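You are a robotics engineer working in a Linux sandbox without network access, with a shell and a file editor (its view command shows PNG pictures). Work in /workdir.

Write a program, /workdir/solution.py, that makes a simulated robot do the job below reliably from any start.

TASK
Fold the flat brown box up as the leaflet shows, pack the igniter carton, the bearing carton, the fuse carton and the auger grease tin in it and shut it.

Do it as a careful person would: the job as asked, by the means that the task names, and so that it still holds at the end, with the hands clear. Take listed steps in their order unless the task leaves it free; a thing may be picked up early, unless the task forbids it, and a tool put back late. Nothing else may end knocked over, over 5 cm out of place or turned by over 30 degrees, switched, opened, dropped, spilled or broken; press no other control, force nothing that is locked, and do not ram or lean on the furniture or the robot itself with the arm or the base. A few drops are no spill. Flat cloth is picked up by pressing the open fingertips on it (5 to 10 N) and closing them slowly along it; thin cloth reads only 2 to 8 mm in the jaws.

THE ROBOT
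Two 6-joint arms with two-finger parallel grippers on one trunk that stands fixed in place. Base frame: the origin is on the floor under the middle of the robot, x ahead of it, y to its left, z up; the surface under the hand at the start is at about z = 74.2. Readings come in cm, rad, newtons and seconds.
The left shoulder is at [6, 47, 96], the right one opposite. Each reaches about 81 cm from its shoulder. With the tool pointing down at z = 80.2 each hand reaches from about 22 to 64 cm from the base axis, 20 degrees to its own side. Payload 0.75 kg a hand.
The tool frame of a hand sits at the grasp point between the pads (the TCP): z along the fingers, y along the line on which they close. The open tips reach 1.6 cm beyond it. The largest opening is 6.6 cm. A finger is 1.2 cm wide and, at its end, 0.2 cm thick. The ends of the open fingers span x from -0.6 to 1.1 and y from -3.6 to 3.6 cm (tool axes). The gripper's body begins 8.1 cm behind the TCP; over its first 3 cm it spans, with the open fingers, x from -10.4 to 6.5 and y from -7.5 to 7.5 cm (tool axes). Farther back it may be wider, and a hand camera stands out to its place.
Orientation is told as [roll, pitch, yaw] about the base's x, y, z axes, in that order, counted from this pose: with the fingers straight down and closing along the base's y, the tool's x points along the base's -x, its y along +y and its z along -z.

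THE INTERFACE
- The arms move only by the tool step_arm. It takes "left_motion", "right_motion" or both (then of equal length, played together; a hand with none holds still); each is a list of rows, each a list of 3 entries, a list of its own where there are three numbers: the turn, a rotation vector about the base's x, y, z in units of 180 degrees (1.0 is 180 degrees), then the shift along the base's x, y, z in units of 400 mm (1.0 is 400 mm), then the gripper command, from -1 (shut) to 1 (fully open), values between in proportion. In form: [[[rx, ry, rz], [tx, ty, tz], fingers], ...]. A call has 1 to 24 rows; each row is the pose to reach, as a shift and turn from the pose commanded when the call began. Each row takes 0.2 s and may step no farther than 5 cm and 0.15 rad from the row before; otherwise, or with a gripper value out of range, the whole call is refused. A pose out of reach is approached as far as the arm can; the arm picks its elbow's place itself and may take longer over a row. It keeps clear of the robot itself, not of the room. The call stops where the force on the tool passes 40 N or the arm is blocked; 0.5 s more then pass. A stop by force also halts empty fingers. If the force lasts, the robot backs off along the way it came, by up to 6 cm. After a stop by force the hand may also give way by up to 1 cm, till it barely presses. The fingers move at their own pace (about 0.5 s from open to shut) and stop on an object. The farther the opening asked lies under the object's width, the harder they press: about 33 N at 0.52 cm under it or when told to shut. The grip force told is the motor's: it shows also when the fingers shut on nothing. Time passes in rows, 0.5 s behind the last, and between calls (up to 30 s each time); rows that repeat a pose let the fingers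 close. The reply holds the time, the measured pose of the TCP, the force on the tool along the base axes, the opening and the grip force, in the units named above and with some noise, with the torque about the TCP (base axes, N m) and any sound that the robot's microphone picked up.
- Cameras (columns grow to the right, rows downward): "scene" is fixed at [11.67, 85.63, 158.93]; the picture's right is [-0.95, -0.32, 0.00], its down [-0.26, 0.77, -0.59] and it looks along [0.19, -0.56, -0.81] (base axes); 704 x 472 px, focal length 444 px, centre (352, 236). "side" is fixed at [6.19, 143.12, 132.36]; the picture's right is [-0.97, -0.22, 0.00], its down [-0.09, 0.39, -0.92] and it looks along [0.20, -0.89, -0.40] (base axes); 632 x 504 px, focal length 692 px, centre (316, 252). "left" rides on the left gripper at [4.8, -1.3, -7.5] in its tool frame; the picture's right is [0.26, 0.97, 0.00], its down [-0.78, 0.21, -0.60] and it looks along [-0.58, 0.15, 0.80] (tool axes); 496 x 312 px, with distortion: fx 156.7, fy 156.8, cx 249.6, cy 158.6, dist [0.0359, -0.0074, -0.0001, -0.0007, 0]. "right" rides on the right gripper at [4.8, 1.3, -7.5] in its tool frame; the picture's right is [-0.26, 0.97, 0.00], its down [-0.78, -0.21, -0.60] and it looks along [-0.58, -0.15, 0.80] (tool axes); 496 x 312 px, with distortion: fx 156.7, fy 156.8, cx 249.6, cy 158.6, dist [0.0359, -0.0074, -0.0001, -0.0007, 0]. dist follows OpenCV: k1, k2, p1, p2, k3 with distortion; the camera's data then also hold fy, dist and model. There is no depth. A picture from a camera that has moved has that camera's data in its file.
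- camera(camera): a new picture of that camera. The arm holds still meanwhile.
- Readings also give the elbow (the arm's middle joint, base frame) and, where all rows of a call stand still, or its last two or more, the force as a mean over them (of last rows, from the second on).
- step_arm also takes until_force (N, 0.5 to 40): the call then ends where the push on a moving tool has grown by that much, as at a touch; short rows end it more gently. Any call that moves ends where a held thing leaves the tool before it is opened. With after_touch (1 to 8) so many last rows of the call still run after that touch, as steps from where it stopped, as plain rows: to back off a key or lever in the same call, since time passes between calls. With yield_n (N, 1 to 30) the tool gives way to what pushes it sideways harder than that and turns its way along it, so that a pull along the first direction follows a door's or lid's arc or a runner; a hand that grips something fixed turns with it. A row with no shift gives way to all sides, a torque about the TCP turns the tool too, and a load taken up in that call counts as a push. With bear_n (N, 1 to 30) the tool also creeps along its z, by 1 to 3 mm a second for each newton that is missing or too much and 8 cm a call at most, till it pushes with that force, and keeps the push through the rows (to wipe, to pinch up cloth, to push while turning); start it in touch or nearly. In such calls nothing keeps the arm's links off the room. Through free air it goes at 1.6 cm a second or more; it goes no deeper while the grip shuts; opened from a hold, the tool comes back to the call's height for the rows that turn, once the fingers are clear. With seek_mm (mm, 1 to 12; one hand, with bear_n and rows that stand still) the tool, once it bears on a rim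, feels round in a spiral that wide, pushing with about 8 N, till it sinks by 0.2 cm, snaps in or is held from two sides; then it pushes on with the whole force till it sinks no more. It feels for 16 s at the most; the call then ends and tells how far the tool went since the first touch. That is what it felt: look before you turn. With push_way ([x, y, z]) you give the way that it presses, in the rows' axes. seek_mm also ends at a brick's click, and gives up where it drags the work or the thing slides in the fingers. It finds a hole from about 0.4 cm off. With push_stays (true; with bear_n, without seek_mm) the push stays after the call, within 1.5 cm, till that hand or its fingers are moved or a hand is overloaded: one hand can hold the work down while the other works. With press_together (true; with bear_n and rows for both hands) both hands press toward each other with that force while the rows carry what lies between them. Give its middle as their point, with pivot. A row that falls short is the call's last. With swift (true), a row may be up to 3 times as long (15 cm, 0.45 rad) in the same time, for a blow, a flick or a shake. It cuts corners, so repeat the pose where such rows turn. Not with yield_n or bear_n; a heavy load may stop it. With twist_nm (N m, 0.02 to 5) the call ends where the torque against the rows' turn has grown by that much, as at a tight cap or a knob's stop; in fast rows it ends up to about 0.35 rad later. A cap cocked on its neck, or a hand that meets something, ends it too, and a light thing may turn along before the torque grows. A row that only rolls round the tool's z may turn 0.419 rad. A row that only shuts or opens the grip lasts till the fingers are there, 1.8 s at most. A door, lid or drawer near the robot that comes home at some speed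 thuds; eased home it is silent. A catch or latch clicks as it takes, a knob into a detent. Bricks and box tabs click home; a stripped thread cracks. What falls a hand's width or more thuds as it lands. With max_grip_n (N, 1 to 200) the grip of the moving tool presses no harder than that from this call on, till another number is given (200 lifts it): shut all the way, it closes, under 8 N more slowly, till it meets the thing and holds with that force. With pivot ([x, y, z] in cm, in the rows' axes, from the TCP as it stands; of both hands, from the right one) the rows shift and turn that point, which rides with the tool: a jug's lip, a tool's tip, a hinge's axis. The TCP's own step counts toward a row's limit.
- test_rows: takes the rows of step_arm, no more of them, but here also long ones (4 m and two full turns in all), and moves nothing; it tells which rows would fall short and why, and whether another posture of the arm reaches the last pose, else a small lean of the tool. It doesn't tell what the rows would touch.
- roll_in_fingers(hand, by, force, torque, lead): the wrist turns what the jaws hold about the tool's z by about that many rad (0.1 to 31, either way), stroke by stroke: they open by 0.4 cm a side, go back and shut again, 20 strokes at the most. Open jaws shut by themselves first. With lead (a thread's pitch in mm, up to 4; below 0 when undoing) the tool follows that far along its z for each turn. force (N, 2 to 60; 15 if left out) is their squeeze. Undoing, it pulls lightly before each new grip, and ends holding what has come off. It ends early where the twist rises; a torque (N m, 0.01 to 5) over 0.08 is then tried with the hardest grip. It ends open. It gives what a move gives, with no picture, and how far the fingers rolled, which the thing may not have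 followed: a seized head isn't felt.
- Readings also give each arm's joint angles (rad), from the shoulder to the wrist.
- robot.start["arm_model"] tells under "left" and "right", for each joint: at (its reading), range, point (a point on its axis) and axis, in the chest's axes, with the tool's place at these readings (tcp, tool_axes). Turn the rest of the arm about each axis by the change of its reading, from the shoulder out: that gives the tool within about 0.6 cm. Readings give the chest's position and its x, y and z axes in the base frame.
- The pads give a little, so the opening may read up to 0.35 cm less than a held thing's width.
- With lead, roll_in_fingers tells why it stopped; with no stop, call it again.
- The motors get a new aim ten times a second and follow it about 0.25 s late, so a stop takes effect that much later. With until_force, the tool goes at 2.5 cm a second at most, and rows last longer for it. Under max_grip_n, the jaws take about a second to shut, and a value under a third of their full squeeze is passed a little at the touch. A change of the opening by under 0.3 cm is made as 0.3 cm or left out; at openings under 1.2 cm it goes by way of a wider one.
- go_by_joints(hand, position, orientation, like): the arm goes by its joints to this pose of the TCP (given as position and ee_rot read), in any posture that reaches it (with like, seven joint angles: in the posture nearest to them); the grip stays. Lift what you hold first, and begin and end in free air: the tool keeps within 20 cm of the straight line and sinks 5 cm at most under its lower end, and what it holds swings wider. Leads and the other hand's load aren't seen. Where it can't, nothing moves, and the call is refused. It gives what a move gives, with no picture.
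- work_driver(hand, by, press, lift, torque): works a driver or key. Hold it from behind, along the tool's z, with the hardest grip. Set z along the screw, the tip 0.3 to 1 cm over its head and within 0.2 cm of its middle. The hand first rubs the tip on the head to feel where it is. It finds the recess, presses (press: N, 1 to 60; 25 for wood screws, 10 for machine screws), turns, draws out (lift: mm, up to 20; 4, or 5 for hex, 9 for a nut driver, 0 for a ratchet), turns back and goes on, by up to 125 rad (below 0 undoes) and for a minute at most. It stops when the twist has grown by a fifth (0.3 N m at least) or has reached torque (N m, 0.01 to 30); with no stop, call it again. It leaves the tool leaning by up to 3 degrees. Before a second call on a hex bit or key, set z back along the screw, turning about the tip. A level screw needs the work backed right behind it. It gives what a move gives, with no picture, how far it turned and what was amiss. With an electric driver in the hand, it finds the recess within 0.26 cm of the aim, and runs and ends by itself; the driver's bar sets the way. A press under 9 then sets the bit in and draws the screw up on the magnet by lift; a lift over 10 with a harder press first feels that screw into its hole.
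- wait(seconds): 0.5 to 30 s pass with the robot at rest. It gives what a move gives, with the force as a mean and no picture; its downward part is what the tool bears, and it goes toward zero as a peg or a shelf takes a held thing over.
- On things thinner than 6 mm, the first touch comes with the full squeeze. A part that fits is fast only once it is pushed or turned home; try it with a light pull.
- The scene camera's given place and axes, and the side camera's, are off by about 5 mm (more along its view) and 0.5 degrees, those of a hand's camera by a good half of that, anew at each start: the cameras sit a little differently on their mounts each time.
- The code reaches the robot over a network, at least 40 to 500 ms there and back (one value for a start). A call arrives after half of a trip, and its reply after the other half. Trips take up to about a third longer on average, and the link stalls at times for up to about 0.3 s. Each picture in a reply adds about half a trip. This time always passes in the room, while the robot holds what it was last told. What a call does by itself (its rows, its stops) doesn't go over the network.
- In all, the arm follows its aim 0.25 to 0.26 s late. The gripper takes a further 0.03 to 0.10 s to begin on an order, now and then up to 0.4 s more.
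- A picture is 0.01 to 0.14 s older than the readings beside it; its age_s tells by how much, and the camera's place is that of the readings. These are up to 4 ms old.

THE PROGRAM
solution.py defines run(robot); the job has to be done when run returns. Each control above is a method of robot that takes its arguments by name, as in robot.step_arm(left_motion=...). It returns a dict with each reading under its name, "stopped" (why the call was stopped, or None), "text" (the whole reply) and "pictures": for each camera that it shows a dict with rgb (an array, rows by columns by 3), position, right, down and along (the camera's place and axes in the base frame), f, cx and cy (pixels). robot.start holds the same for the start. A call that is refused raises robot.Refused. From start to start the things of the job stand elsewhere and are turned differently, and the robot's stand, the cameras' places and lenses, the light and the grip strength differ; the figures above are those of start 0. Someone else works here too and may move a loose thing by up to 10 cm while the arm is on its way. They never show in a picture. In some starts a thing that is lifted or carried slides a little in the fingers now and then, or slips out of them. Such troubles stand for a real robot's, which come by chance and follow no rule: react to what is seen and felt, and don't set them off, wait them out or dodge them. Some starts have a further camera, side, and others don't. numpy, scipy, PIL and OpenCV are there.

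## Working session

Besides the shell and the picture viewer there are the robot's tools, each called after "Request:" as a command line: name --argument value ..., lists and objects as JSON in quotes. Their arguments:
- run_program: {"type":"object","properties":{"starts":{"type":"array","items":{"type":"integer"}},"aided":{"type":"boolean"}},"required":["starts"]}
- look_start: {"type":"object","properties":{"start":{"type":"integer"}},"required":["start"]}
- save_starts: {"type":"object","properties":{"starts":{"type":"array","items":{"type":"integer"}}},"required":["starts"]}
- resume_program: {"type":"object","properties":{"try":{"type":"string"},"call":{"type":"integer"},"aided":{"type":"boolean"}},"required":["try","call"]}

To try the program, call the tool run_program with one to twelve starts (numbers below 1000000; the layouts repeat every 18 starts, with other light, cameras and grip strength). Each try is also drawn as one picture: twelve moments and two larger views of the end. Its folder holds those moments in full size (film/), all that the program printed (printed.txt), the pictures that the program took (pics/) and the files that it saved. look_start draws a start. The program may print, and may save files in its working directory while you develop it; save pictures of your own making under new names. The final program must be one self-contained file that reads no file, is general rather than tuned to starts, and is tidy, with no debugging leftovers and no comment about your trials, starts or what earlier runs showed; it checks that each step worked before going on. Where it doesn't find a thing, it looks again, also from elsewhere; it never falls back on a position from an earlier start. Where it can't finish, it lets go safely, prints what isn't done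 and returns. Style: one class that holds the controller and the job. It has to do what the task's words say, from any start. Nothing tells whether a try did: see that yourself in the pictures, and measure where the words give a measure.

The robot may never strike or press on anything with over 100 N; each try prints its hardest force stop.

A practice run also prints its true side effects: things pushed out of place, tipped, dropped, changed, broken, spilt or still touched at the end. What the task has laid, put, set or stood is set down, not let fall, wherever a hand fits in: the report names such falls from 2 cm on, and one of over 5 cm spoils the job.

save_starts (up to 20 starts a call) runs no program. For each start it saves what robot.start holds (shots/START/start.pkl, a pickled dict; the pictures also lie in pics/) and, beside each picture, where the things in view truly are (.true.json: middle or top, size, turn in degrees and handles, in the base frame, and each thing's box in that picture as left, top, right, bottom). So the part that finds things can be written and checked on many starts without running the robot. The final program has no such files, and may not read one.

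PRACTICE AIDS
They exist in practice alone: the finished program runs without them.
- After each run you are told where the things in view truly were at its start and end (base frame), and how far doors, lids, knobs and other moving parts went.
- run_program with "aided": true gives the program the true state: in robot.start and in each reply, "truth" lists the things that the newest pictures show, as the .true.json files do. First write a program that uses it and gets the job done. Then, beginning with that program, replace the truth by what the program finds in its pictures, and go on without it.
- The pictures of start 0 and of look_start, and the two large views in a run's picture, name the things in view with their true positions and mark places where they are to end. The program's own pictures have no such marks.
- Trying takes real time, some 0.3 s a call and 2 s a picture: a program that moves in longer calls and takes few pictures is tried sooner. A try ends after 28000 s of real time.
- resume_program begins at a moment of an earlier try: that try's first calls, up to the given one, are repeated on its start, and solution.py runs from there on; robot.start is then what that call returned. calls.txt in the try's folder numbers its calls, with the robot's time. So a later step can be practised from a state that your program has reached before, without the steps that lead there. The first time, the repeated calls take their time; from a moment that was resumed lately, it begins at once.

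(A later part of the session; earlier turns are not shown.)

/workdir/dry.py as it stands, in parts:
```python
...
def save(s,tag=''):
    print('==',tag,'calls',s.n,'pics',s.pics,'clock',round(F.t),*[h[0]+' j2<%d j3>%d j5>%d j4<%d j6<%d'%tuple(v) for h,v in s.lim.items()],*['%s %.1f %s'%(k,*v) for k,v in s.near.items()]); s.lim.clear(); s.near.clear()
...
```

View /workdir/runs/078_start110/film.png

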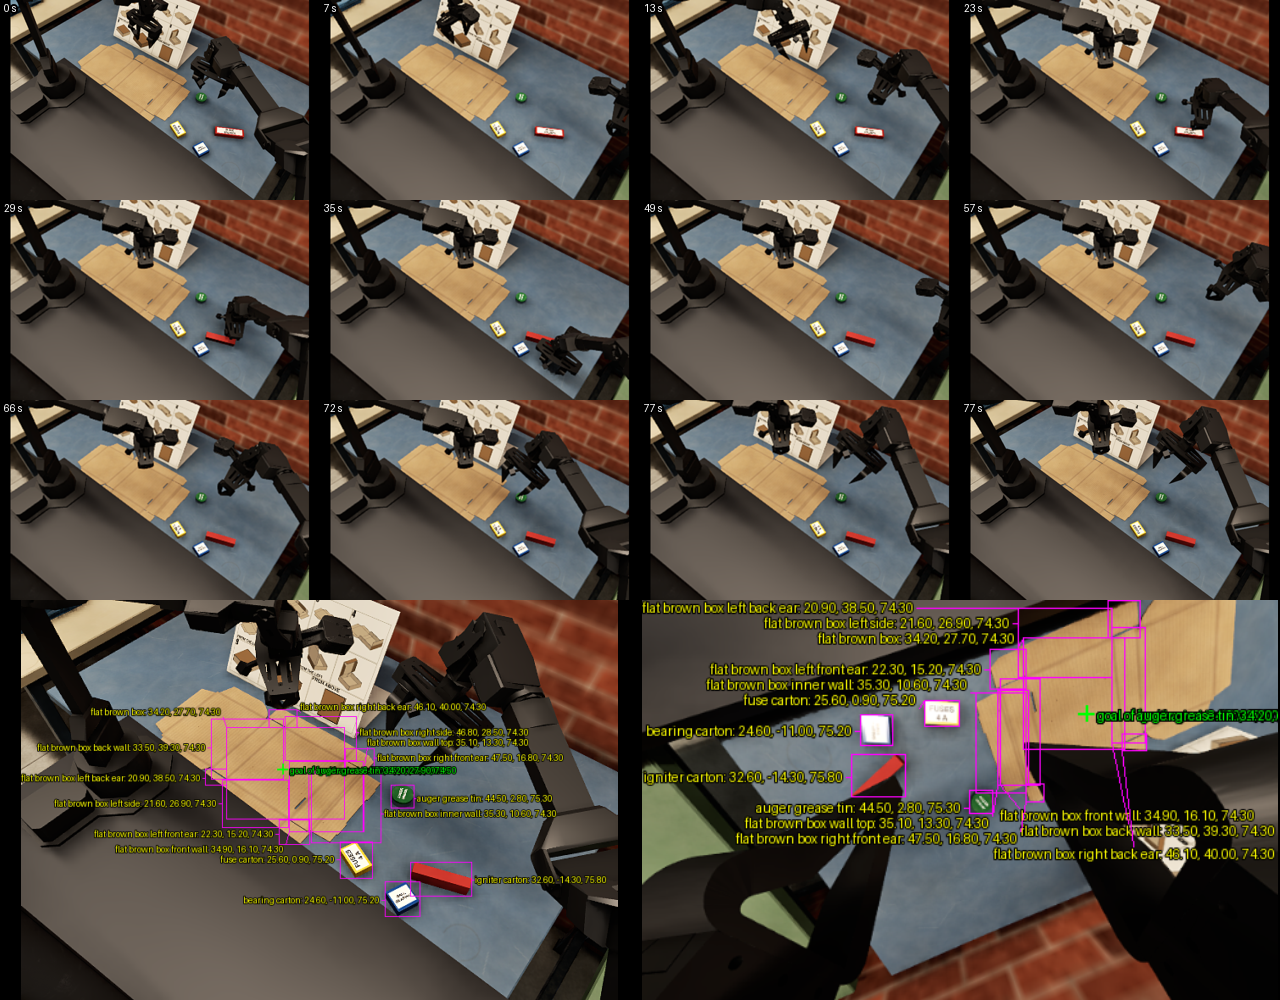

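```bash
cd /workdir && ls runs/078_start110/film; cat mont.py; cat runs/078_start110/pics/017_right.json | cut -c1-600; python3 - <<'E'
from PIL import Image
import glob
fs=sorted(glob.glob('/workdir/runs/078_start110/film/*'))
ims=[Image.open(f) for f in fs[3:6]]; print(ims[0].size)
W,H=ims[0].size
o=Image.new('RGB',(1500,1000))
for i,im in enumerate(ims): o.paste(im.crop((int(W*.5),int(H*.4),int(W*.95),int(H*.9))).resize((500,370),Image.LANCZOS),(500*i,0))
o.paste(Image.open('/workdir/runs/078_start110/pics/017_right.png').resize((992,624),Image.LANCZOS),(0,376))
o.paste(Image.open('/workdir/runs/078_start110/pics/028_right.png'),(1000,376))
o.save('/workdir/pics/a.png')
E
```

```text
00_0s.png
01_7s.png
02_13s.png
03_23s.png
04_29s.png
05_35s.png
06_49s.png
07_57s.png
08_66s.png
09_72s.png
10_77s.png
11_77s.png
import sys,glob
from PIL import Image, ImageDraw
# usage: mont.py cols scale [crop l,t,r,b] files...
cols=int(sys.argv[1]); sc=float(sys.argv[2]); fs=sys.argv[3:]; crop=None
if ',' in fs[0]: crop=tuple(map(int,fs[0].split(','))); fs=fs[1:]
ims=[]
for f in fs:
    im=Image.open(f).convert('RGB')
    if crop and not f.endswith(('left.png','right.png')): im=im.crop(crop)
    if f.endswith(('left.png','right.png')): im=im.rotate(180)
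    im=im.resize((int(im.width*sc),int(im.height*sc)),Image.LANCZOS).point(lambda v:int(255*(v/255)**0.75))
    ImageDraw.Draw(im).text((3,3),f.split('/')[-1][:-4],fill=(255,255,0)); ims.append(im)
w=max(i.width for i in ims);h=max(i.height for i in ims)
M=Image.new('RGB',(w*cols,h*((len(ims)+cols-1)//cols)))
for i,im in enumerate(ims): M.paste(im,((i%cols)*w,(i//cols)*h))
M.save('/workdir/pics/a.png'); print(M.size)
{"position": [37.13, -11.26, 92.6], "right": [0.9772, 0.2046, -0.0561], "down": [0.1987, -0.7898, 0.5804], "along": [0.0745, -0.5784, -0.8124], "f": 156.7, "cx": 249.6, "cy": 158.6, "fy": 156.8, "dist": [0.0359, -0.0074, -0.0001, -0.0007, 0], "model": "radial", "age_s": 0.113}
(640, 400)
```

View /workdir/pics/a.png

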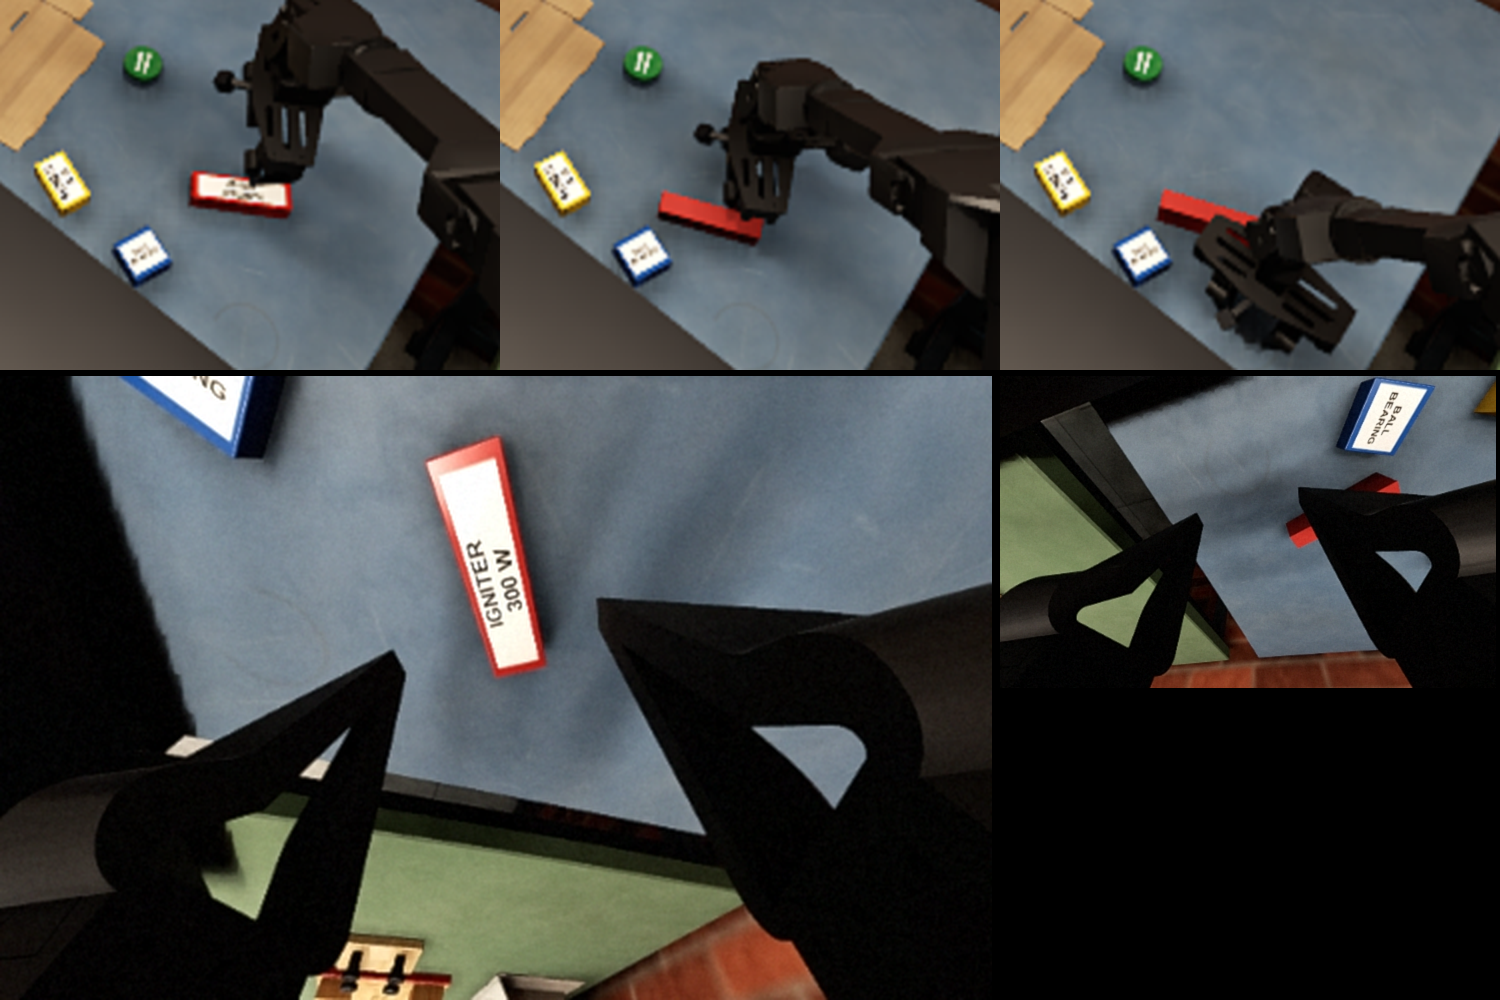

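```bash
cd /workdir && ls && cmp solution.py full.py && wc -l full.py && cat src/3_goods*.py
```

```text
L.sh
__pycache__
build.py
cal0.py
cal1.py
cal2.py
chk.py
core.py
ctl.py
dev.py
dry.py
e1.py
ed.py
ev.pkl
ev.py
exp.py
fits.pkl
full.py
gd.py
geo.py
goods.py
gs.py
gt.pkl
gt.py
gt2.pkl
gt2.py
job.py
lib.py
mont.py
old
old_full.py
pics
plot.py
pre_tidy.py
runs
safe_1.py
safe_2.py
safe_3.py
shim.py
shots
showfit.py
sight.py
solution.py
src
src_071
src_076
start0
summ.py
sysid.py
t.py
t1.py
t2.py
t3.py
t4.py
t5.py
t6.py
t7.py
t8.py
t9.py
tx.py
vis0.py
wb.py
wb2.py
1680 full.py
class Part:
    # ---------------------------------------------------------------- looking about
    def aloft(self, x, y, height, yaw, lean_y=0, lean_x=0):
        """A waypoint for open fingertips, in the base frame."""
        R = tool(yaw, lean_y, lean_x)
        return pose_way(vec(x, y, TABLE + height) - 1.6 * R[:, 2], R, OPEN)

    def survey(self):
        """Find the blank, the goods and the table's top, and measure the arms' errors."""
        views = []
        for name, picture in self.robot.start['pictures'].items():
            self.balance(name, picture)
            views.append(self.new_view(name, picture))
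        tour = (((33, 24, 25, 0, 0, 5), (33, -18, 25, 0, 0, 5)),
                ((37, 30, 23, -90, -10), (38, -32, 23, 90)),
                ((36, 20, 22, 60, -20, 5), (38, -13, 22, 90, 12)),
                ((30, 22, 22, -40, 10, 10), (33, -4, 21, -30, 30, 5)))
        for shift in (0, -4, 4):
            for places in tour:
                self.travel(*(self.aloft(x, y + shift, *rest) for x, y, *rest in places))
                views += self.views(*HANDS)
            if self.find_blank(views):
                break
            views = self.views()
        else:
            raise RuntimeError('the flat box is not to be seen')
        self.map_table(views)
        for name in GOODS:
            self.goods[name] = self.find_good(views, name, (42, -15), 36)

    def look(self, *hands, tune=False, glance=False):
        """Fit the box's state to new pictures, taken with the named hands high over it; a glance uses fewer cameras."""
        for dx, dy, height in ((0, 0, 22), (4, 4, 26), (-4, -2, 24)):
            x, y = self.box[0] + dx, self.box[1]
            lid_is_up = 15 < self.angle('back') and self.angle('back') + self.angle('lid') < 150
            ways = {'left': self.aloft(min(x, 41), y + 15 + dy, height, 0, -15),
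                    'right': self.aloft(min(x - 1, 41), min(y - 12 - dy, -3), height, 0, 20)}
            if lid_is_up:
                ways['left'] = self.aloft(min(x, 41), y + 32 - dy, height + 6, 0, -25)
            if hands:
                self.travel(**{hand: ways[hand] for hand in hands}, height=22 if lid_is_up else 9)
            if self.fit(self.views('scene', *HANDS) if glance else self.views(), tune):
                return
            glance = False
        raise RuntimeError('the box does not look as it should')

    def calibrate(self):
        """Measure the arms' errors on the flat blank, in postures like those of the work."""
        views = []
        for left, right in (((33, 26, 12, -90, -30), (33, -8, 12, 90, 28)),
                            ((39, 20, 13, 90, -12), (40, -8, 11, 0, 30, 10)),
                            ((33, 30, 14, 0, -25), (32, -1, 13, -90, 10)),
                            ((35, 20, 12, -60, -50), (34, -6, 12, 20, 50)),
                            ((34, 34, 15, 150, 5, 15), (35, -6, 16, 150, 5, 15))):
            self.travel(self.aloft(*left), self.aloft(*right))
            views += self.views(*HANDS)
        self.fit(views, tune=True)

    # ---------------------------------------------------------------- handling the goods
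    def footprint(self, name, pose):
        """The outline of a thing that lies at pose."""
        length, width = GOODS[name][:2]
        if name == TIN:
            corners = [vec(*cs(angle)) * length / 2 for angle in range(0, 360, 30)]
        else:
            corners = mirrored([(length / 2, -width / 2), (length / 2, width / 2)])
        return pose[:2] + np.array(corners) @ rot(Z, pose[2])[:2, :2].T

    def neighbours(self, name):
        """The outlines of the other things."""
        return [self.footprint(other, pose) for other, pose in self.goods.items() if other != name and pose is not None]

    def hand_points(self, way, width):
        """Points on the outside of a hand's fingers, rail and cameras."""
        points = [(x * (0.6 + 0.32 * s), y * (width / 2 + out * (0.2 + 0.36 * s)), s)
                  for s in (0, 1, 2, 3, 4, 5, 7) for x in (-1, 0, 1) for y in (-1, 1) for out in (0, 1)]
        points += [(x, y, 9.3) for x in (-3, 3) for y in (-7.5, 0, 7.5)]
        points += [(x, y, s) for x, s in ((6.5, 8.5), (-7, 9.7), (-11.5, 11), (-11.5, 15)) for y in (-2.5, 2.5)]
        return way.p + (np.array(points) * (1, 1, -1) + 1.6 * Z) @ way.R.T

    def has_room(self, way, width, name):
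        """Whether a hand there is clear of the robot's stand, the table, the leaflet, the other goods and the box."""
        points = self.hand_points(way, width)
        height = points[:, 2] - TABLE
        in_body = (points - way.p) @ way.R[:, 2] < -6
        if np.any((points[:, 0] < 19.5) & (height > 3) & (height < 11)) or height[in_body].min() < 3:
            return False
        if np.any(inside(self.leaflet, points) > 0.33 * height - 1):
            return False
        if any(inside(other, points[height < 2.5]).max() > -0.35 for other in self.neighbours(name)):
            return False
        walls = self.shape(self.box)[0]
        walls = walls[walls[:, 2] > TABLE + 2, None]
        near = np.linalg.norm(walls[..., :2] - points[:, :2], axis=2) < 0.6
        return not np.any(near & (walls[..., 2] > points[:, 2] - 0.5))

    def hold_on(self, pose, rise, twist, lean, tilt=0):
        """The hand's pose about a thing that lies at pose, rise over the table."""
        R, (c, s) = rot(Z, pose[2] + twist) @ tool(0, tilt, lean), cs(lean)
        height = rise + 0.55 + 0.6 * abs(s) + 0.8 * c + abs(tilt) / 40
        return pose_way(vec(*pose[:2], TABLE + height) - 0.8 * R[:, 2], R)

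    def holds(self, hand, name, pose, rise, slack, leans=LEANS, tilt=0, reach=EASY_REACH):
        """Ways for a hand to hold a thing that lies at pose: twist, lean, tilt and joint angles, the best first."""
        length, width = GOODS[name][:2]
        arm = self.arms[hand]
        for lean in leans:
            found = []
            for twist in range(0, 360, 20 if name == TIN else 90 if length == width else 180):
                way = self.hold_on(pose, rise, twist, lean, tilt)
                q = self.joints_for(arm, way.p, way.R) if self.stretch(hand, way) <= reach else None
                if q is None or abs(q[5]) > 2.8 or q[4] < 0.3:
                    continue
                if self.has_room(way, min(OPEN, width + slack), name):
                    found.append((abs(q[5]) + 2 * abs(q[3]), twist, lean, tilt, q))
            yield from (hold[1:] for hold in sorted(found, key=lambda hold: hold[0]))

    def takes(self, hand, name):
        """The holds on a thing where it lies; at full stretch or with the jaws aslant only if need be."""
        pose = self.goods[name]
        for slant, reach in ((0, EASY_REACH), (0, FULL_REACH), (12, FULL_REACH), (20, FULL_REACH), (28, EASY_REACH)):
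            found = [hold for tilt in dict.fromkeys((slant, -slant))
                     for hold in self.holds(hand, name, pose, self.rise_at(pose), 2, tilt=tilt, reach=reach)]
            if found:
                return found
        return []

    def plan_transfer(self, hand, name, targets, rise):
        """Holds at the thing and at the first of targets that it can be brought to, or None."""
        takes = self.takes(hand, name)
        leans = list(dict.fromkeys(take[1] for take in takes))
        for target in targets if takes else ():
            for twist, lean, _, q in self.holds(hand, name, target, rise, 0.9, leans):
                take = min((take for take in takes if take[1] == lean), key=lambda take: abs(take[3][5] - q[5]))
                return SimpleNamespace(hand=hand, take=take[:3], slot=self.in_box(target), place=(rise, twist, lean))

    def in_box(self, pose):
        return np.r_[self.axes[:2, :2].T @ (pose[:2] - self.box[:2]), pose[2] - self.box[2]]

    def in_room(self, slot):
        return self.box[:3] + np.r_[self.axes[:2, :2] @ slot[:2], slot[2]]

    def rise_at(self, pose):
        """The height of what a thing rests on: the box's floor or the table."""
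        u, v, _ = self.in_box(pose)
        return CARD if abs(u) < 10 and abs(v) < 9 else 0.

    def search_goods(self, near=(30, -24)):
        """Look for the things that have been lost from sight, from one place after another."""
        places = ((30, -24, 90, -15), (42, -16, 90, -15), (30, -8, 0, 0, -15), (30, -32, 0, 0, -15),
                  (30, 0, 0, 15, -15), (42, -16, -90, 15), (38, -8, 90, 20), (38, -34, 90, -5))
        for x, y, *turned in sorted(places, key=lambda place: np.hypot(place[0] - near[0], place[1] - near[1])):
            lost = [name for name, pose in self.goods.items() if pose is None]
            if not lost:
                return
            self.travel(right=self.aloft(x, y, 24, *turned))
            views = self.views('right')
            self.goods.update({name: self.find_good(views, name, (42, -12), 38) for name in lost})
        for name, pose in self.goods.items():
            if pose is None:
                raise RuntimeError(f'the {name} is not to be seen')

    def line_up(self, name, choose, height):
        """Bring a hand over a thing till its camera shows it where expected; gives choose's plan, None if packed."""
        for back in (8.5, 8.5, 12, 6.5, 10):
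            self.search_goods()
            if self.angle('front') > 83 and self.is_packed(name):
                return None
            plan, before = choose(name), self.goods[name]
            take = self.hold_on(before, 0, *plan.take)
            over = changed(take, p=take.p - back * take.R[:, 2], grip=OPEN)
            self.travel(**{plan.hand: over}, height=height, max_grip_n=GOODS_GRIP)
            now = self.goods[name] = self.find_good(self.views(plan.hand), name, before, 17, self.rise_at(before))
            if now is not None:
                turned = 0 if name == TIN else (now[2] - before[2] + 45) % 90 - 45
                if np.linalg.norm(now[:2] - before[:2]) < 1.2 and abs(turned) < 8:
                    now[2] = before[2] + turned
                    return plan
        raise RuntimeError(f'the {name} cannot be got hold of')

    def transfer(self, name, choose, height):
        """Pick a thing up and set it down where choose(name) plans to, passing height over the table."""
        plan = self.line_up(name, choose, height)
        if plan is None:
            return
        hand, pose, width = plan.hand, self.goods[name], GOODS[name][1]
        take = self.hold_on(pose, self.rise_at(pose), *plan.take)

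        def place(rise=0., grip=None):
            return self.raised(self.hold_on(self.in_room(plan.slot), *plan.place), rise, grip)

        def held():
            return abs(self.arms[hand].width - width) < 0.6

        self.move(**{hand: self.raised(take, 2.6, min(OPEN, width + 2))}, free=[hand])
        self.move(**{hand: take}, step=1.5, free=[hand])
        self.move(**{hand: self.raised(take, 0, 0)}, dwell=7)
        base = np.insert(self.footprint(name, pose), 2, TABLE + self.rise_at(pose), axis=1)
        self.goods[name], self.carrying = None, (base - take.p) @ take.R
        try:
            if not held():
                raise RuntimeError(f'the {name} is not between the fingers')
            if plan.place[0]:
                self.approach(lambda: {hand: place()}, gaps=(5.6, 1.2), height=height)
            else:
                self.travel(**{hand: place(1.2)}, height=height)
            self.move(**{hand: place(-0.1)}, step=0.5)
        except RuntimeError:
            if held():
                self.travel(**{hand: take}, height=height)
            raise
        finally:
            self.carrying = None
        self.move(**{hand: place(0, min(OPEN, width + 0.9))}, dwell=3)
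        self.move(**{hand: place(4)}, step=1.5)
        self.move(**{hand: [place(7), place(9, OPEN)]}, free=[hand])
        self.goods[name] = self.find_good(self.views(hand), name, self.in_room(plan.slot), 12, plan.place[0])

    def in_the_way(self, name, pose):
        """Whether a thing lies where the box will be folded, or where the right hand could hardly fetch it then."""
        far = np.linalg.norm(pose[:2] - self.arms['right'].points[1, :2]) > FULL_REACH + 2
        return far or self.footprint(name, pose)[:, 1].max() > self.free_line

    def free_places(self, name, places):
        """Those of places that are on the table and clear of everything, the roomy ones first."""
        for gap, margin in ((2.4, 0.8), (1.0, 0.8), (1.0, -0.5)):
            for place in places:
                corners = self.footprint(name, place)
                if (inside(self.table, corners).min() > margin and inside(self.leaflet, corners).max() < -3
                        and all(gap_between(corners, other) > gap for other in self.neighbours(name))):
                    yield place

    def plan_parking(self, name):
        """Plan to set a thing aside; out of the right hand's reach, the left turns it and brings it nearer."""
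        yaws = (0, 90) if GOODS[name][0] > GOODS[name][1] else (0,)
        places = [vec(x, y, yaw) for x in range(27, 62) for y in np.arange(-40, -19, 0.5) for yaw in yaws]
        places = [p for p in places if not self.in_the_way(name, p + 0.7 * Y)]
        places.sort(key=lambda p: p[0] - 4 * (name == IGNITER and p[2] == 0) + 0.6 * abs(p[1] + 23))
        plan = self.plan_transfer('right', name, self.free_places(name, places), 0)
        if plan is None and not self.takes('right', name):
            edges = self.shape(self.box)[0][::3]
            places = [vec(x, y, 55) for x in range(28, 46, 2) for y in range(-4, 10, 2)]
            places = sorted((p for p in places if inside(self.footprint(name, p), edges).max() < -0.7), key=sum)
            plan = self.plan_transfer('left', name, self.free_places(name, places), 0)
        if plan is None:
            raise RuntimeError(f'the {name} cannot be set aside')
        return plan

    def clear_the_table(self):
        """Set aside whatever lies where the box will be folded."""
        for _ in range(10):
            self.search_goods()
            names = [name for name in GOODS if self.in_the_way(name, self.goods[name])]
            if not names:
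                return
            try:
                self.transfer(min(names, key=lambda name: self.goods[name][1]), self.plan_parking, 4.5)
            except RuntimeError:
                self.back_off()
            if self.arms['left'].grip and self.here('left').p[2] < TABLE + 16:
                self.travel(left=self.aloft(33, 24, 20, 0))
        raise RuntimeError('the table could not be cleared')

    def is_packed(self, name):
        pose = self.goods[name]
        return pose is not None and np.all(np.abs(self.footprint(name, self.in_box(pose))) < (10.1, 9.1))

    def plan_packing(self, name):
        """Plan to put a thing in its slot, or else to where it is easier to get at."""
        slots = [SLOTS[name] + vec(du, dv, 0) for du in (0, -0.5, 0.5, -1, 1) for dv in (0, -0.5, 0.5)]
        return (self.plan_transfer('right', name, map(self.in_room, slots), CARD)
                or self.plan_transfer('left', name, map(self.in_room, slots), CARD) or self.plan_parking(name))

    def pack(self):
        """Put the things in one by one, then look for all of them afresh."""
        def put_in(name):
            if not self.stands_at(PACKING_PLACE):
                self.bring(PACKING_PLACE)
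                self.goods = dict.fromkeys(GOODS)
            self.transfer(name, self.plan_packing, 7.8)

        self.attempt('bringing the box up', lambda: self.bring(PACKING_PLACE), lambda: self.stands_at(PACKING_PLACE))
        for _ in range(3):
            for name in GOODS:
                self.attempt(f'packing the {name}', lambda: put_in(name), lambda: self.is_packed(name), 4)
            self.goods = dict.fromkeys(GOODS)
            self.search_goods(self.box[:2])
            if all(map(self.is_packed, GOODS)):
                return
        raise RuntimeError('not all the things are in the box')
```

```bash
cd /workdir && cat src/0_head*.py src/1_arms*.py
```

```text
"""Folds a flat mailer box up, packs three cartons and a tin in it and shuts it.

The box is tracked as a hinged model of its panels, fitted to the card's edges in the pictures; the same fit
measures the errors of the cameras and the arms. Each step is planned in the box's frame, checked by a new
look and repeated if it did not work. A step that cannot be done raises RuntimeError.

Lengths are in cm, forces in N and angles in degrees, except for joint angles and rotation vectors (rad).
The box's frame lies on the table under the middle of its floor: u runs from the near side wall to the far
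one, and v from the front wall to the back wall, which carries the lid.
"""
import re
from contextlib import suppress
from types import SimpleNamespace

import cv2
import numpy as np
from scipy.linalg import block_diag

HANDS = ('left', 'right')
X, Y, Z = np.eye(3)

# The robot: the joints that move, their stiffness (N m/rad), the widest grip and how far out a wrist is taken.
JOINTS = [0, 1, 3, 4, 5, 6]
STIFFNESS = np.array([180., 280, 280, 60, 110, 20])
OPEN = 6.6
EASY_REACH, FULL_REACH = 55.5, 58
FIRM_PUSH = 10.5

# The table's height and hue (log of red, green and blue over green), and the card's thickness.
TABLE = 74.2
TABLE_TONE = np.array([-0.14, 0, 0.13])
CARD = 0.3

# Length, width and height of each thing to pack, and the length and width of its label or lid.
IGNITER, BEARING, FUSE, TIN = 'igniter carton', 'bearing carton', 'fuse carton', 'auger grease tin'
GOODS = {IGNITER: (11.0, 3.2, 2.2, 10.0, 2.7), BEARING: (4.6, 4.6, 2.0, 4.1, 3.6),
         FUSE: (6.2, 3.8, 2.0, 5.8, 3.2), TIN: (4.8, 4.8, 2.1, 4.8, 4.8)}
GOODS_GRIP = 9
LEANS = (0, 12, -12, 22, -22, 32, -32, 40, -40)

# Where the box is brought to be packed and shut (x, y, yaw), and where each thing goes in it (u, v, yaw).
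PACKING_PLACE = np.array([34., -5, -3])
SLOTS = {IGNITER: (-2.7, 4.6, 0), BEARING: (5.9, 3.7, 0), FUSE: (-3.5, -3, 0), TIN: (4, -3, 0)}


def vec(*a):
    return np.array(a, float)


def unit(v):
    return np.asarray(v, float) / np.linalg.norm(v)


def turn(vector):
    return cv2.Rodrigues(np.asarray(vector, float))[0]


def rotvec(R):
    return cv2.Rodrigues(R)[0].ravel()


def rot(axis, degrees):
    return turn(unit(axis) * np.radians(degrees))


def cs(degrees):
    return np.cos(np.radians(degrees)), np.sin(np.radians(degrees))


def tool(yaw, lean_y=0, lean_x=0):
    """Fingers down and turned by yaw, then swung to point toward +y, then toward +x."""
    return rot(Y, -lean_x) @ rot(X, lean_y) @ rot(Z, yaw) @ np.diag([-1., 1, -1])


def pose_way(p, R, grip=None, push=(0, 0, 0), touch=1.6 * Z):
    """A waypoint: the TCP's pose, the opening, and the push that the hand's point touch exerts."""
    return SimpleNamespace(p=p, R=R, grip=grip, push=vec(*push), touch=touch, q=None)


def changed(way, **values):
    return SimpleNamespace(**{**vars(way), **values})


def mirrored(half):
    return half + [(-u, v) for u, v in half[::-1]]


def ring(corners, count):
    """So many points along each edge of a polygon."""
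    return np.linspace(corners, np.roll(corners, 1, 0), count).reshape(-1, 2)


def inside(polygon, points):
    """How far each point lies inside a polygon."""
    return np.array([cv2.pointPolygonTest(np.float32(polygon), (float(p[0]), float(p[1])), True) for p in points])


def gap_between(a, b):
    return -max(inside(a, ring(b, 5)).max(), inside(b, ring(a, 5)).max())


def blank():
    """The blank's panels: name, parent, a point on the crease, the way out from it, and the outline."""
    panels = [
        ('floor', None, (0, 0), (0, 0), mirrored([(10.15, -9.15), (10.15, 9.15)])),
        ('front', 'floor', (0, -9.15), (0, -1), mirrored([(10.3, -14.05), (10.3, -9.15)])),
        ('rim', 'front', (0, -14.05), (0, -1), mirrored([(9.85, -14.73), (9.85, -14.05)])),
        ('inner', 'rim', (0, -14.73), (0, -1),
         mirrored([(3.8, -19.3), (4.05, -19.6), (7.25, -19.6), (7.5, -19.3), (9.53, -19.3), (9.85, -14.73)])),
        ('back', 'floor', (0, 9.15), (0, 1), mirrored([(10.3, 9.15), (10.3, 14.09)])),
        ('lid', 'back', (0, 14.09), (0, 1), mirrored([(9.67, 14.09), (9.67, 31.4)])),
        ('flap', 'lid', (0, 31.4), (0, 1), mirrored([(9.1, 31.4), (8.1, 35.4)]))]
    for m, end in ((1, 'far '), (-1, 'near ')):
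        for name, parent, crease, way, outline in (
                ('side', 'floor', (10.15, 0), (1, 0), [(10.15, -8.8), (15.08, -8.8), (15.08, 8.8), (10.15, 8.8)]),
                ('front ear', end + 'side', (0, -8.8), (0, -1),
                 [(10.45, -8.8), (10.45, -14.7), (13.85, -14.7), (14.87, -12.85), (14.87, -8.8)]),
                ('back ear', end + 'side', (0, 8.8), (0, 1),
                 [(10.45, 8.8), (14.87, 8.8), (14.87, 12.7), (13.85, 14.53), (10.45, 14.53)]),
                ('wing', 'lid', (9.67, 0), (1, 0),
                 [(9.67, 14.6), (11, 15.2), (12.5, 16.9), (13.8, 19.3), (13.8, 29.1), (9.67, 30.7)])):
            flip = vec(m, 1)
            panels.append((end + name, parent, flip * crease, flip * way, (flip * outline)[::m]))
    return panels


PANELS = blank()
STATE = ['x', 'y', 'yaw'] + [panel[0] for panel in PANELS[1:]]


class Part:
    """Controls both arms, keeps track of the box and the goods, and does the job."""

    def __init__(self, robot):
        self.robot = robot
        self.reply = robot.start
        self.arms = {hand: self.new_arm(hand) for hand in HANDS}
        self.carrying, self.clicks = None, 0

        self.cameras = {}
        for name, picture in robot.start['pictures'].items():
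            self.cameras[name] = self.new_camera(name, picture)
        self.error_doubt = np.diag(np.concatenate([camera.doubt for camera in self.cameras.values()]) ** 2)
        self.errors = np.zeros(len(self.error_doubt))

        outlines = [self.outline(np.array(panel[4], float)) for panel in PANELS]
        self.owner = np.concatenate([[i] * len(points) for i, points in enumerate(outlines)])
        self.plain = np.vstack(outlines)
        self.box, self.doubt, self.last_seen = np.zeros((3, len(STATE)))

        self.goods, self.stations = {}, {}
        self.table = self.leaflet = self.free_line = self.overbend = None
        self.table_edge = 23
class Part:
    # ---------------------------------------------------------------- arm model
    def new_arm(self, hand):
        """An arm's geometry, its measured errors (offset, shift, bias), and what it has been told (goal, aim)."""
        model = self.robot.start['arm_model'][hand]
        chest = np.array(self.robot.start['chest position'])
        u, _, vt = np.linalg.svd(np.array(model['tool_axes']).T)
        arm = SimpleNamespace(
            hand=hand, zero=np.array(model['at'])[JOINTS], limits=np.array(model['range'])[JOINTS],
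            points=np.array(model['point'])[JOINTS] + chest, axes=np.array([unit(model['axis'][j]) for j in JOINTS]),
            tcp=np.array(model['tcp']) + chest, tool=u @ vt, offset=np.zeros(6), shift=np.zeros(3),
            slack=np.zeros(6), bias=np.zeros(6), push=np.zeros(3), touch=np.zeros(3), grip=OPEN,
            doubt=np.diag(np.r_[[.5] * 3, [.02] * 3, np.radians([.15, .5, .4, .2, .2, .2])] ** 2))
        self.read(arm)
        p, R = self.forward(arm, arm.q)[:2]
        arm.aim, arm.goal = (p + Z, R), arm.q
        return arm

    def read(self, arm):
        arm.q = np.array(self.reply[arm.hand + '_joint angles'])[JOINTS]
        arm.force = np.array(self.reply[arm.hand + '_ft_force'])
        arm.width, arm.elbow = self.reply[arm.hand + '_grip_width'], np.array(self.reply[arm.hand + '_elbow'])

    def forward(self, arm, q):
        """Tool position, tool axes and Jacobian at these joint angles."""
        R, t, axes, points = np.eye(3), np.zeros(3), [], []
        for axis, point, angle in zip(arm.axes, arm.points, q - arm.zero):
            axes.append(R @ axis)
            points.append(R @ point + t)
            Q = turn(axis * angle)
            t, R = t + R @ (point - Q @ point), R @ Q
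        p = R @ arm.tcp + t
        return p, R @ arm.tool, np.vstack([np.cross(axes, p - np.array(points)).T, np.array(axes).T])

    def inverse(self, arm, p, R, q):
        """Joint angles near q for a tool pose, and what is left of the error in cm."""
        weight = vec(1, 1, 1, 20, 20, 20)
        for _ in range(80):
            P, Q, J = self.forward(arm, q)
            error = weight * np.r_[p - P, rotvec(R @ Q.T)]
            if np.abs(error).max() < 2e-3:
                break
            J = J * weight[:, None]
            step = np.linalg.solve(J.T @ J + 0.05 * np.eye(6), J.T @ error)
            q = q + step * min(1, 0.3 / np.abs(step).max())
        return q, np.abs(error).max()

    def true_pose(self, arm, q=None):
        """The tool's pose with the arm's measured errors taken into account."""
        p, R, _ = self.forward(arm, (arm.q if q is None else q) + arm.offset)
        return p + arm.shift, R

    def joints_for(self, arm, p, R, near=None):
        """Motor angles that put the real tool at a pose, or None; the last joint may fall a little short."""
        if near is None:
            wrist = p - 20 * R[:, 2] - arm.points[1]
            seed = vec(np.arctan2(wrist[1], wrist[0]) * np.sign(arm.axes[0, 2]), 0.5, 1.2, 0, 1.4, 0)
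            twist = self.forward(arm, seed)[1].T @ R
            seed[5] = np.arctan2(twist[1, 0], twist[0, 0]) * np.sign(arm.axes[5] @ arm.tool[:, 2])
        else:
            seed = near + arm.offset
        q, error = self.inverse(arm, p - arm.shift, R, seed)
        q = q - arm.offset
        if near is None:
            q[5] = (q[5] + np.pi) % (2 * np.pi) - np.pi
        held = np.clip(q, arm.limits[:, 0] + 0.03, arm.limits[:, 1] - 0.03)
        in_range = np.all(held[:5] == q[:5]) and abs(held[5] - q[5]) < 0.25
        return held if in_range and error < 0.05 and q[2] > 0.3 and q[4] > 0.12 else None

    def reaches(self, hand, way):
        return self.joints_for(self.arms[hand], way.p, way.R) is not None

    def stretch(self, hand, way):
        """How far out from its shoulder a waypoint takes an arm's wrist."""
        return np.hypot(*(way.p - 20 * way.R[:, 2] - self.arms[hand].points[1])[:2])

    def lag(self, arm, q):
        """How far the motors' aim has to lead the joints, for gravity and friction."""
        p, R, _ = self.forward(arm, q)
        out = [np.hypot(*(p - back * R[:, 2] - arm.points[1])[:2]) for back in (20, 11)]
        load = 2.75 * np.sin(q[1] + 0.197) + 0.043 * out[0] + 0.093 * out[1]
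        friction = vec(.15, .13 * load, .48, .18, .22, .17)
        return arm.bias + np.radians(vec(0, -.15 * load, -.3, 0, .1, 0) + arm.slack * friction)

    def learn(self, arm, moved):
        """Kalman update of the commanded pose and the joints' sag from a stop in free air."""
        aimed = self.inverse(arm, *arm.aim, arm.q)[0]
        _, R, J = self.forward(arm, aimed)
        J[3:] = R.T @ J[3:]
        H = np.hstack([-np.linalg.inv(J), np.eye(6)])
        noise = np.radians([.1, .25, .25, .2, .2, .2]) * np.where(moved, 1, [2, 6, 3, 2, 2, 2])
        P = arm.doubt + np.diag(np.r_[[.02] * 3, [.0005] * 3, np.radians([.05, .15, .15, .1, .1, .1])] ** 2)
        gain = P @ H.T @ np.linalg.inv(H @ P @ H.T + np.diag(noise ** 2))
        change = gain @ (aimed - arm.q - self.lag(arm, arm.q))
        arm.doubt = (np.eye(12) - gain @ H) @ P
        arm.aim = (arm.aim[0] + change[:3], arm.aim[1] @ turn(change[3:6]))
        arm.bias = arm.bias + change[6:]

    # ---------------------------------------------------------------- moving
    def waypoint(self, point, R, grip=None, push=(0, 0, 0), touch=1.6 * Z):
        """The hand's point touch, by default that between its fingertips, at a point in the box's frame."""
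        R = self.axes @ R
        return pose_way(self.origin + self.axes @ vec(*point) - R @ touch, R, grip, self.axes @ vec(*push), touch)

    def spot(self, point, R, side=None, width=0., grip=None, push=(0, 0, 0)):
        """A waypoint for the lowest corner of a fingertip; side names the finger by the way in which it lies."""
        y = 0 if side is None else np.sign(R[:, 1] @ side) * width / 2
        return self.waypoint(point, R, grip, push, vec(-0.6 * np.clip(R[2, 0] * 10, -1, 1), y, 1.6))

    def grasp(self, point, along, across, grip=None, push=(0, 0, 0)):
        """A waypoint by the way that the fingers point and the way that they close."""
        z = unit(along)
        y = unit(across - z * (across @ z))
        return self.waypoint(point, np.column_stack([np.cross(y, z), y, z]), grip, push)

    def here(self, hand, shift=(0, 0, 0), grip=None):
        """A waypoint at the hand's present goal, shifted along the base axes, with no push."""
        arm = self.arms[hand]
        p, R = self.true_pose(arm, arm.goal)
        return pose_way(p + shift, R, grip, touch=arm.touch)

    def swung(self, arm, start, end, share):
        """Joint angles on the way from start to end, lifted where the fingertips or their load would dip."""
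        points = np.array([(0, -3.3, 1.6), (0, 3.3, 1.6)]) if self.carrying is None else self.carrying
        q = start + share * (end - start)
        poses = [self.true_pose(arm, joints) for joints in (start, end, q)]
        *ends, now = (np.min(p[2] + points @ R[2]) for p, R in poses)
        (p, R), dip = poses[2], min(ends) - now
        lifted = self.joints_for(arm, p + dip * Z, R, q) if dip > 0.1 else None
        return q if lifted is None else lifted

    def plan(self, ways, step, swing):
        """Joint angles, grip, push and contact point of each hand for each row."""
        rows = {h: [] for h in ways}
        state = {h: (self.arms[h].goal, self.arms[h].grip, self.arms[h].push, self.arms[h].touch) for h in ways}
        for i in range(max(map(len, ways.values()))):
            ends = {h: way[min(i, len(way) - 1)] for h, way in ways.items()}
            starts = {h: self.true_pose(self.arms[h], state[h][0]) for h in ways}
            count = 1
            for h, end in ends.items():
                angle = np.linalg.norm(rotvec(end.R @ starts[h][1].T))
                if end.q is not None:
                    angle = max(angle, np.abs(end.q - state[h][0]).max())
                count = max(count, int(max(np.linalg.norm(end.p - starts[h][0]) / step, angle / swing)) + 1)
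            for h, end in ends.items():
                (q0, grip, push, touch), (p, R) = state[h], starts[h]
                q, w = q0, rotvec(end.R @ R.T)
                for f in np.arange(1, count + 1) / count:
                    if end.q is not None:
                        q = self.swung(self.arms[h], q0, end.q, f)
                    else:
                        Q = turn(w * f) @ R
                        tip = (1 - f) * (p + R @ end.touch) + f * (end.p + end.R @ end.touch)
                        q = self.joints_for(self.arms[h], tip - Q @ end.touch, Q, q)
                    if q is None:
                        raise RuntimeError(f'the {h} hand cannot reach {end.p.round(1)}')
                    rows[h].append((q, grip if end.grip is None else end.grip, push + f * (end.push - push), end.touch))
                state[h] = rows[h][-1]
        return rows

    def wind_up(self, arm):
        """How far each joint yields under the arm's push."""
        _, R, J = self.forward(arm, arm.goal + arm.offset)
        return J.T @ np.r_[arm.push, np.cross(R @ arm.touch, arm.push)] / 100 / STIFFNESS

    def motor_angles(self, arm):
        """Where the motors have to aim for the arm to stand at its goal and exert its push."""
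        return arm.goal + self.lag(arm, arm.goal) + self.wind_up(arm)

    def aim_for(self, arm, q, grip, push, touch):
        """The next row. Friction is made up for along a joint's motion, or along a firm push if it hardly moves."""
        step = q - arm.goal
        arm.goal, arm.grip, arm.push, arm.touch = q, grip, push, touch
        arm.slack = np.clip(arm.slack + step / 0.002, -1, 1)
        if np.linalg.norm(push) > FIRM_PUSH:
            arm.slack = np.where(np.abs(step) < 0.012, np.clip(self.wind_up(arm) / 0.005, -1, 1), arm.slack)
        return self.forward(arm, self.motor_angles(arm))[:2] + (grip,)

    def move(self, left=None, right=None, step=3., swing=0.12, dwell=1, free=(), **options):
        """Play waypoints on one or both hands. Hands named in free end in free air."""
        ways = {h: w if isinstance(w, list) else [w] for h, w in zip(HANDS, (left, right)) if w is not None}
        plan = self.plan(ways, step, swing)
        arms = [self.arms[h] for h in ways]
        before = [arm.q for arm in arms]
        aims = [[self.aim_for(arm, *row) for row in plan[arm.hand] + plan[arm.hand][-1:] * dwell] for arm in arms]
        self.play([dict(zip(ways, row)) for row in zip(*aims)], options)
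        for arm, q in zip(arms, before):
            if arm.hand in free:
                self.learn(arm, (np.abs(arm.slack) > 0.99) & ((arm.q - q) * arm.slack > 0.004))
                arm.goal = arm.q

    def rows_for(self, aims):
        """One call's rows, each with the number of aims done by then; long steps between aims are split."""
        rows, last = [], {h: self.arms[h].aim for h in aims[0]}
        for i, row in enumerate(aims):
            gaps = {h: (row[h][0] - p, rotvec(row[h][1] @ R.T)) for h, (p, R, *_) in last.items()}
            count = 1 + int(max(max(np.linalg.norm(d) / 4.9, np.linalg.norm(w) / 0.147) for d, w in gaps.values()))
            for f in np.arange(1, count + 1) / count:
                between = {h: (last[h][0] + f * d, turn(f * w) @ last[h][1], row[h][2]) for h, (d, w) in gaps.items()}
                rows.append((i + int(f == 1), between))
            last = row
        return rows[:24]

    def encoded(self, arm, p, R, grip):
        """A row in the units of step_arm."""
        return [(rotvec(R @ arm.aim[1].T) / np.pi).tolist(), ((p - arm.aim[0]) / 40).tolist(),
                float(np.clip(2 * grip / OPEN - 1, -1, 1))]

    def give_up(self, arms, why):
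        """Take the arms' goals back to where they stand, and end the step."""
        for arm in arms:
            arm.goal, arm.push = arm.q, np.zeros(3)
        raise RuntimeError(why)

    def play(self, aims, options):
        """Send aims to the motors. Card that merely shifts between the jaws doesn't end the motion."""
        while aims:
            rows, arms = self.rows_for(aims), [self.arms[h] for h in aims[0]]
            motions = {arm.hand + '_motion': [self.encoded(arm, *row[arm.hand]) for _, row in rows] for arm in arms}
            text = self.call('step_arm', **motions, **options)['text']
            if self.reply['stopped']:
                for arm in self.arms.values():
                    arm.aim = self.forward(arm, arm.q)[:2]
                    arm.doubt[:6, :6] += np.diag([.05] * 3 + [.0001] * 3)
                slipped = re.search(r'stopped in row (\d+).*held thing left', text)
                if not slipped or self.carrying is not None:
                    self.give_up(self.arms.values(), self.reply['stopped'])
                idle = {h: (*self.forward(arm, self.motor_angles(arm))[:2], arm.grip) for h, arm in self.arms.items()}
                aims = [{**idle, **row} for row in aims[max(0, rows[int(slipped[1]) - 1][0] - 1):]]
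                continue
            short = re.findall(r'short by ([\d.]+) cm and ([\d.]+) rad', text)
            for arm in arms:
                arm.aim = rows[-1][1][arm.hand][:2]
                arm.doubt[:6, :6] += bool(short) * np.diag([1.] * 3 + [.001] * 3)
            allowed = 1.5 + max(np.linalg.norm(arm.push) for arm in arms) / 10
            if any(float(cm) + 15 * float(rad) > allowed for cm, rad in short):
                self.give_up(arms, 'a hand fell short of its aim')
            aims = aims[rows[-1][0]:]

    def call(self, name, **arguments):
        """Use one of the robot's controls, and take in the readings and the clicks heard."""
        self.reply = getattr(self.robot, name)(**arguments)
        self.clicks += str(self.reply.get('heard')).count('click')
        if 'left_joint angles' in self.reply:
            for arm in self.arms.values():
                self.read(arm)
        return self.reply

    def raised(self, way, rise, grip=None):
        return changed(way, p=way.p + rise * Z, push=np.zeros(3), grip=grip, q=None)

    def travel(self, left=None, right=None, height=9., **options):
        """Rise till the fingertips are height over the table, swing over and sink to the waypoints."""
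        ways = {}
        for hand, way in zip(HANDS, (left, right)):
            if way is not None:
                now, level = self.here(hand), TABLE + height + 1.6
                over = self.raised(way, max(0, level - way.p[2]), way.grip)
                over.q = self.joints_for(self.arms[hand], over.p, over.R)
                if over.q is None:
                    raise RuntimeError(f'the {hand} hand cannot reach {over.p.round(1)}')
                ways[hand] = [self.raised(now, max(0, level - now.p[2])), over, way]
        self.move(**ways, step=4, swing=0.14, free=list(ways), **options)

    def approach(self, ways, gaps=(4, 1.5, 0.6), height=9., **options):
        """Come to just over the waypoints that ways() gives, with a look on the way, in stages that mend the aim."""
        for _ in range(4):
            before = ways()
            self.travel(**{h: self.raised(w, gaps[0], w.grip) for h, w in before.items()}, height=height, **options)
            self.look(glance=True)
            if all(np.linalg.norm(w.p - before[h].p) < 1.2 for h, w in ways().items()):
                break
        for gap in gaps[1:]:
            self.move(**{h: self.raised(w, gap) for h, w in ways().items()}, free=list(before))

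    def tip(self, hand):
        """Where a hand's point of contact is, in the box's frame."""
        p, R = self.true_pose(self.arms[hand])
        return self.axes.T @ (p + R @ self.arms[hand].touch - self.origin)

    def anchored(self, hand, way):
        """A waypoint's posture and push, at the place where the hand has come to rest."""
        return changed(way, p=self.origin + self.axes @ self.tip(hand) - way.R @ way.touch - 0.03 * Z)

    def bear(self, **ways):
        """Set fingertips down softly, then push as the waypoints say from where they came to rest."""
        self.move(**{h: changed(w, push=6 * unit(w.push)) for h, w in ways.items()})
        self.move(**{h: self.anchored(h, w) for h, w in ways.items()})

    def back_off(self):
        """Let go and lift both hands clear, each leaning away from the other."""
        for hand in HANDS:
            with suppress(RuntimeError):
                self.move(**{hand: self.here(hand, 0.3 * Z, min(OPEN, self.arms[hand].width + 1.5))}, dwell=3)
        for hand, aside in zip(HANDS, (Y, -Y)):
            with suppress(RuntimeError):
                self.move(**{hand: self.here(hand, 2 * Z + aside - 6 * self.here(hand).R[:, 2])}, dwell=3)
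```

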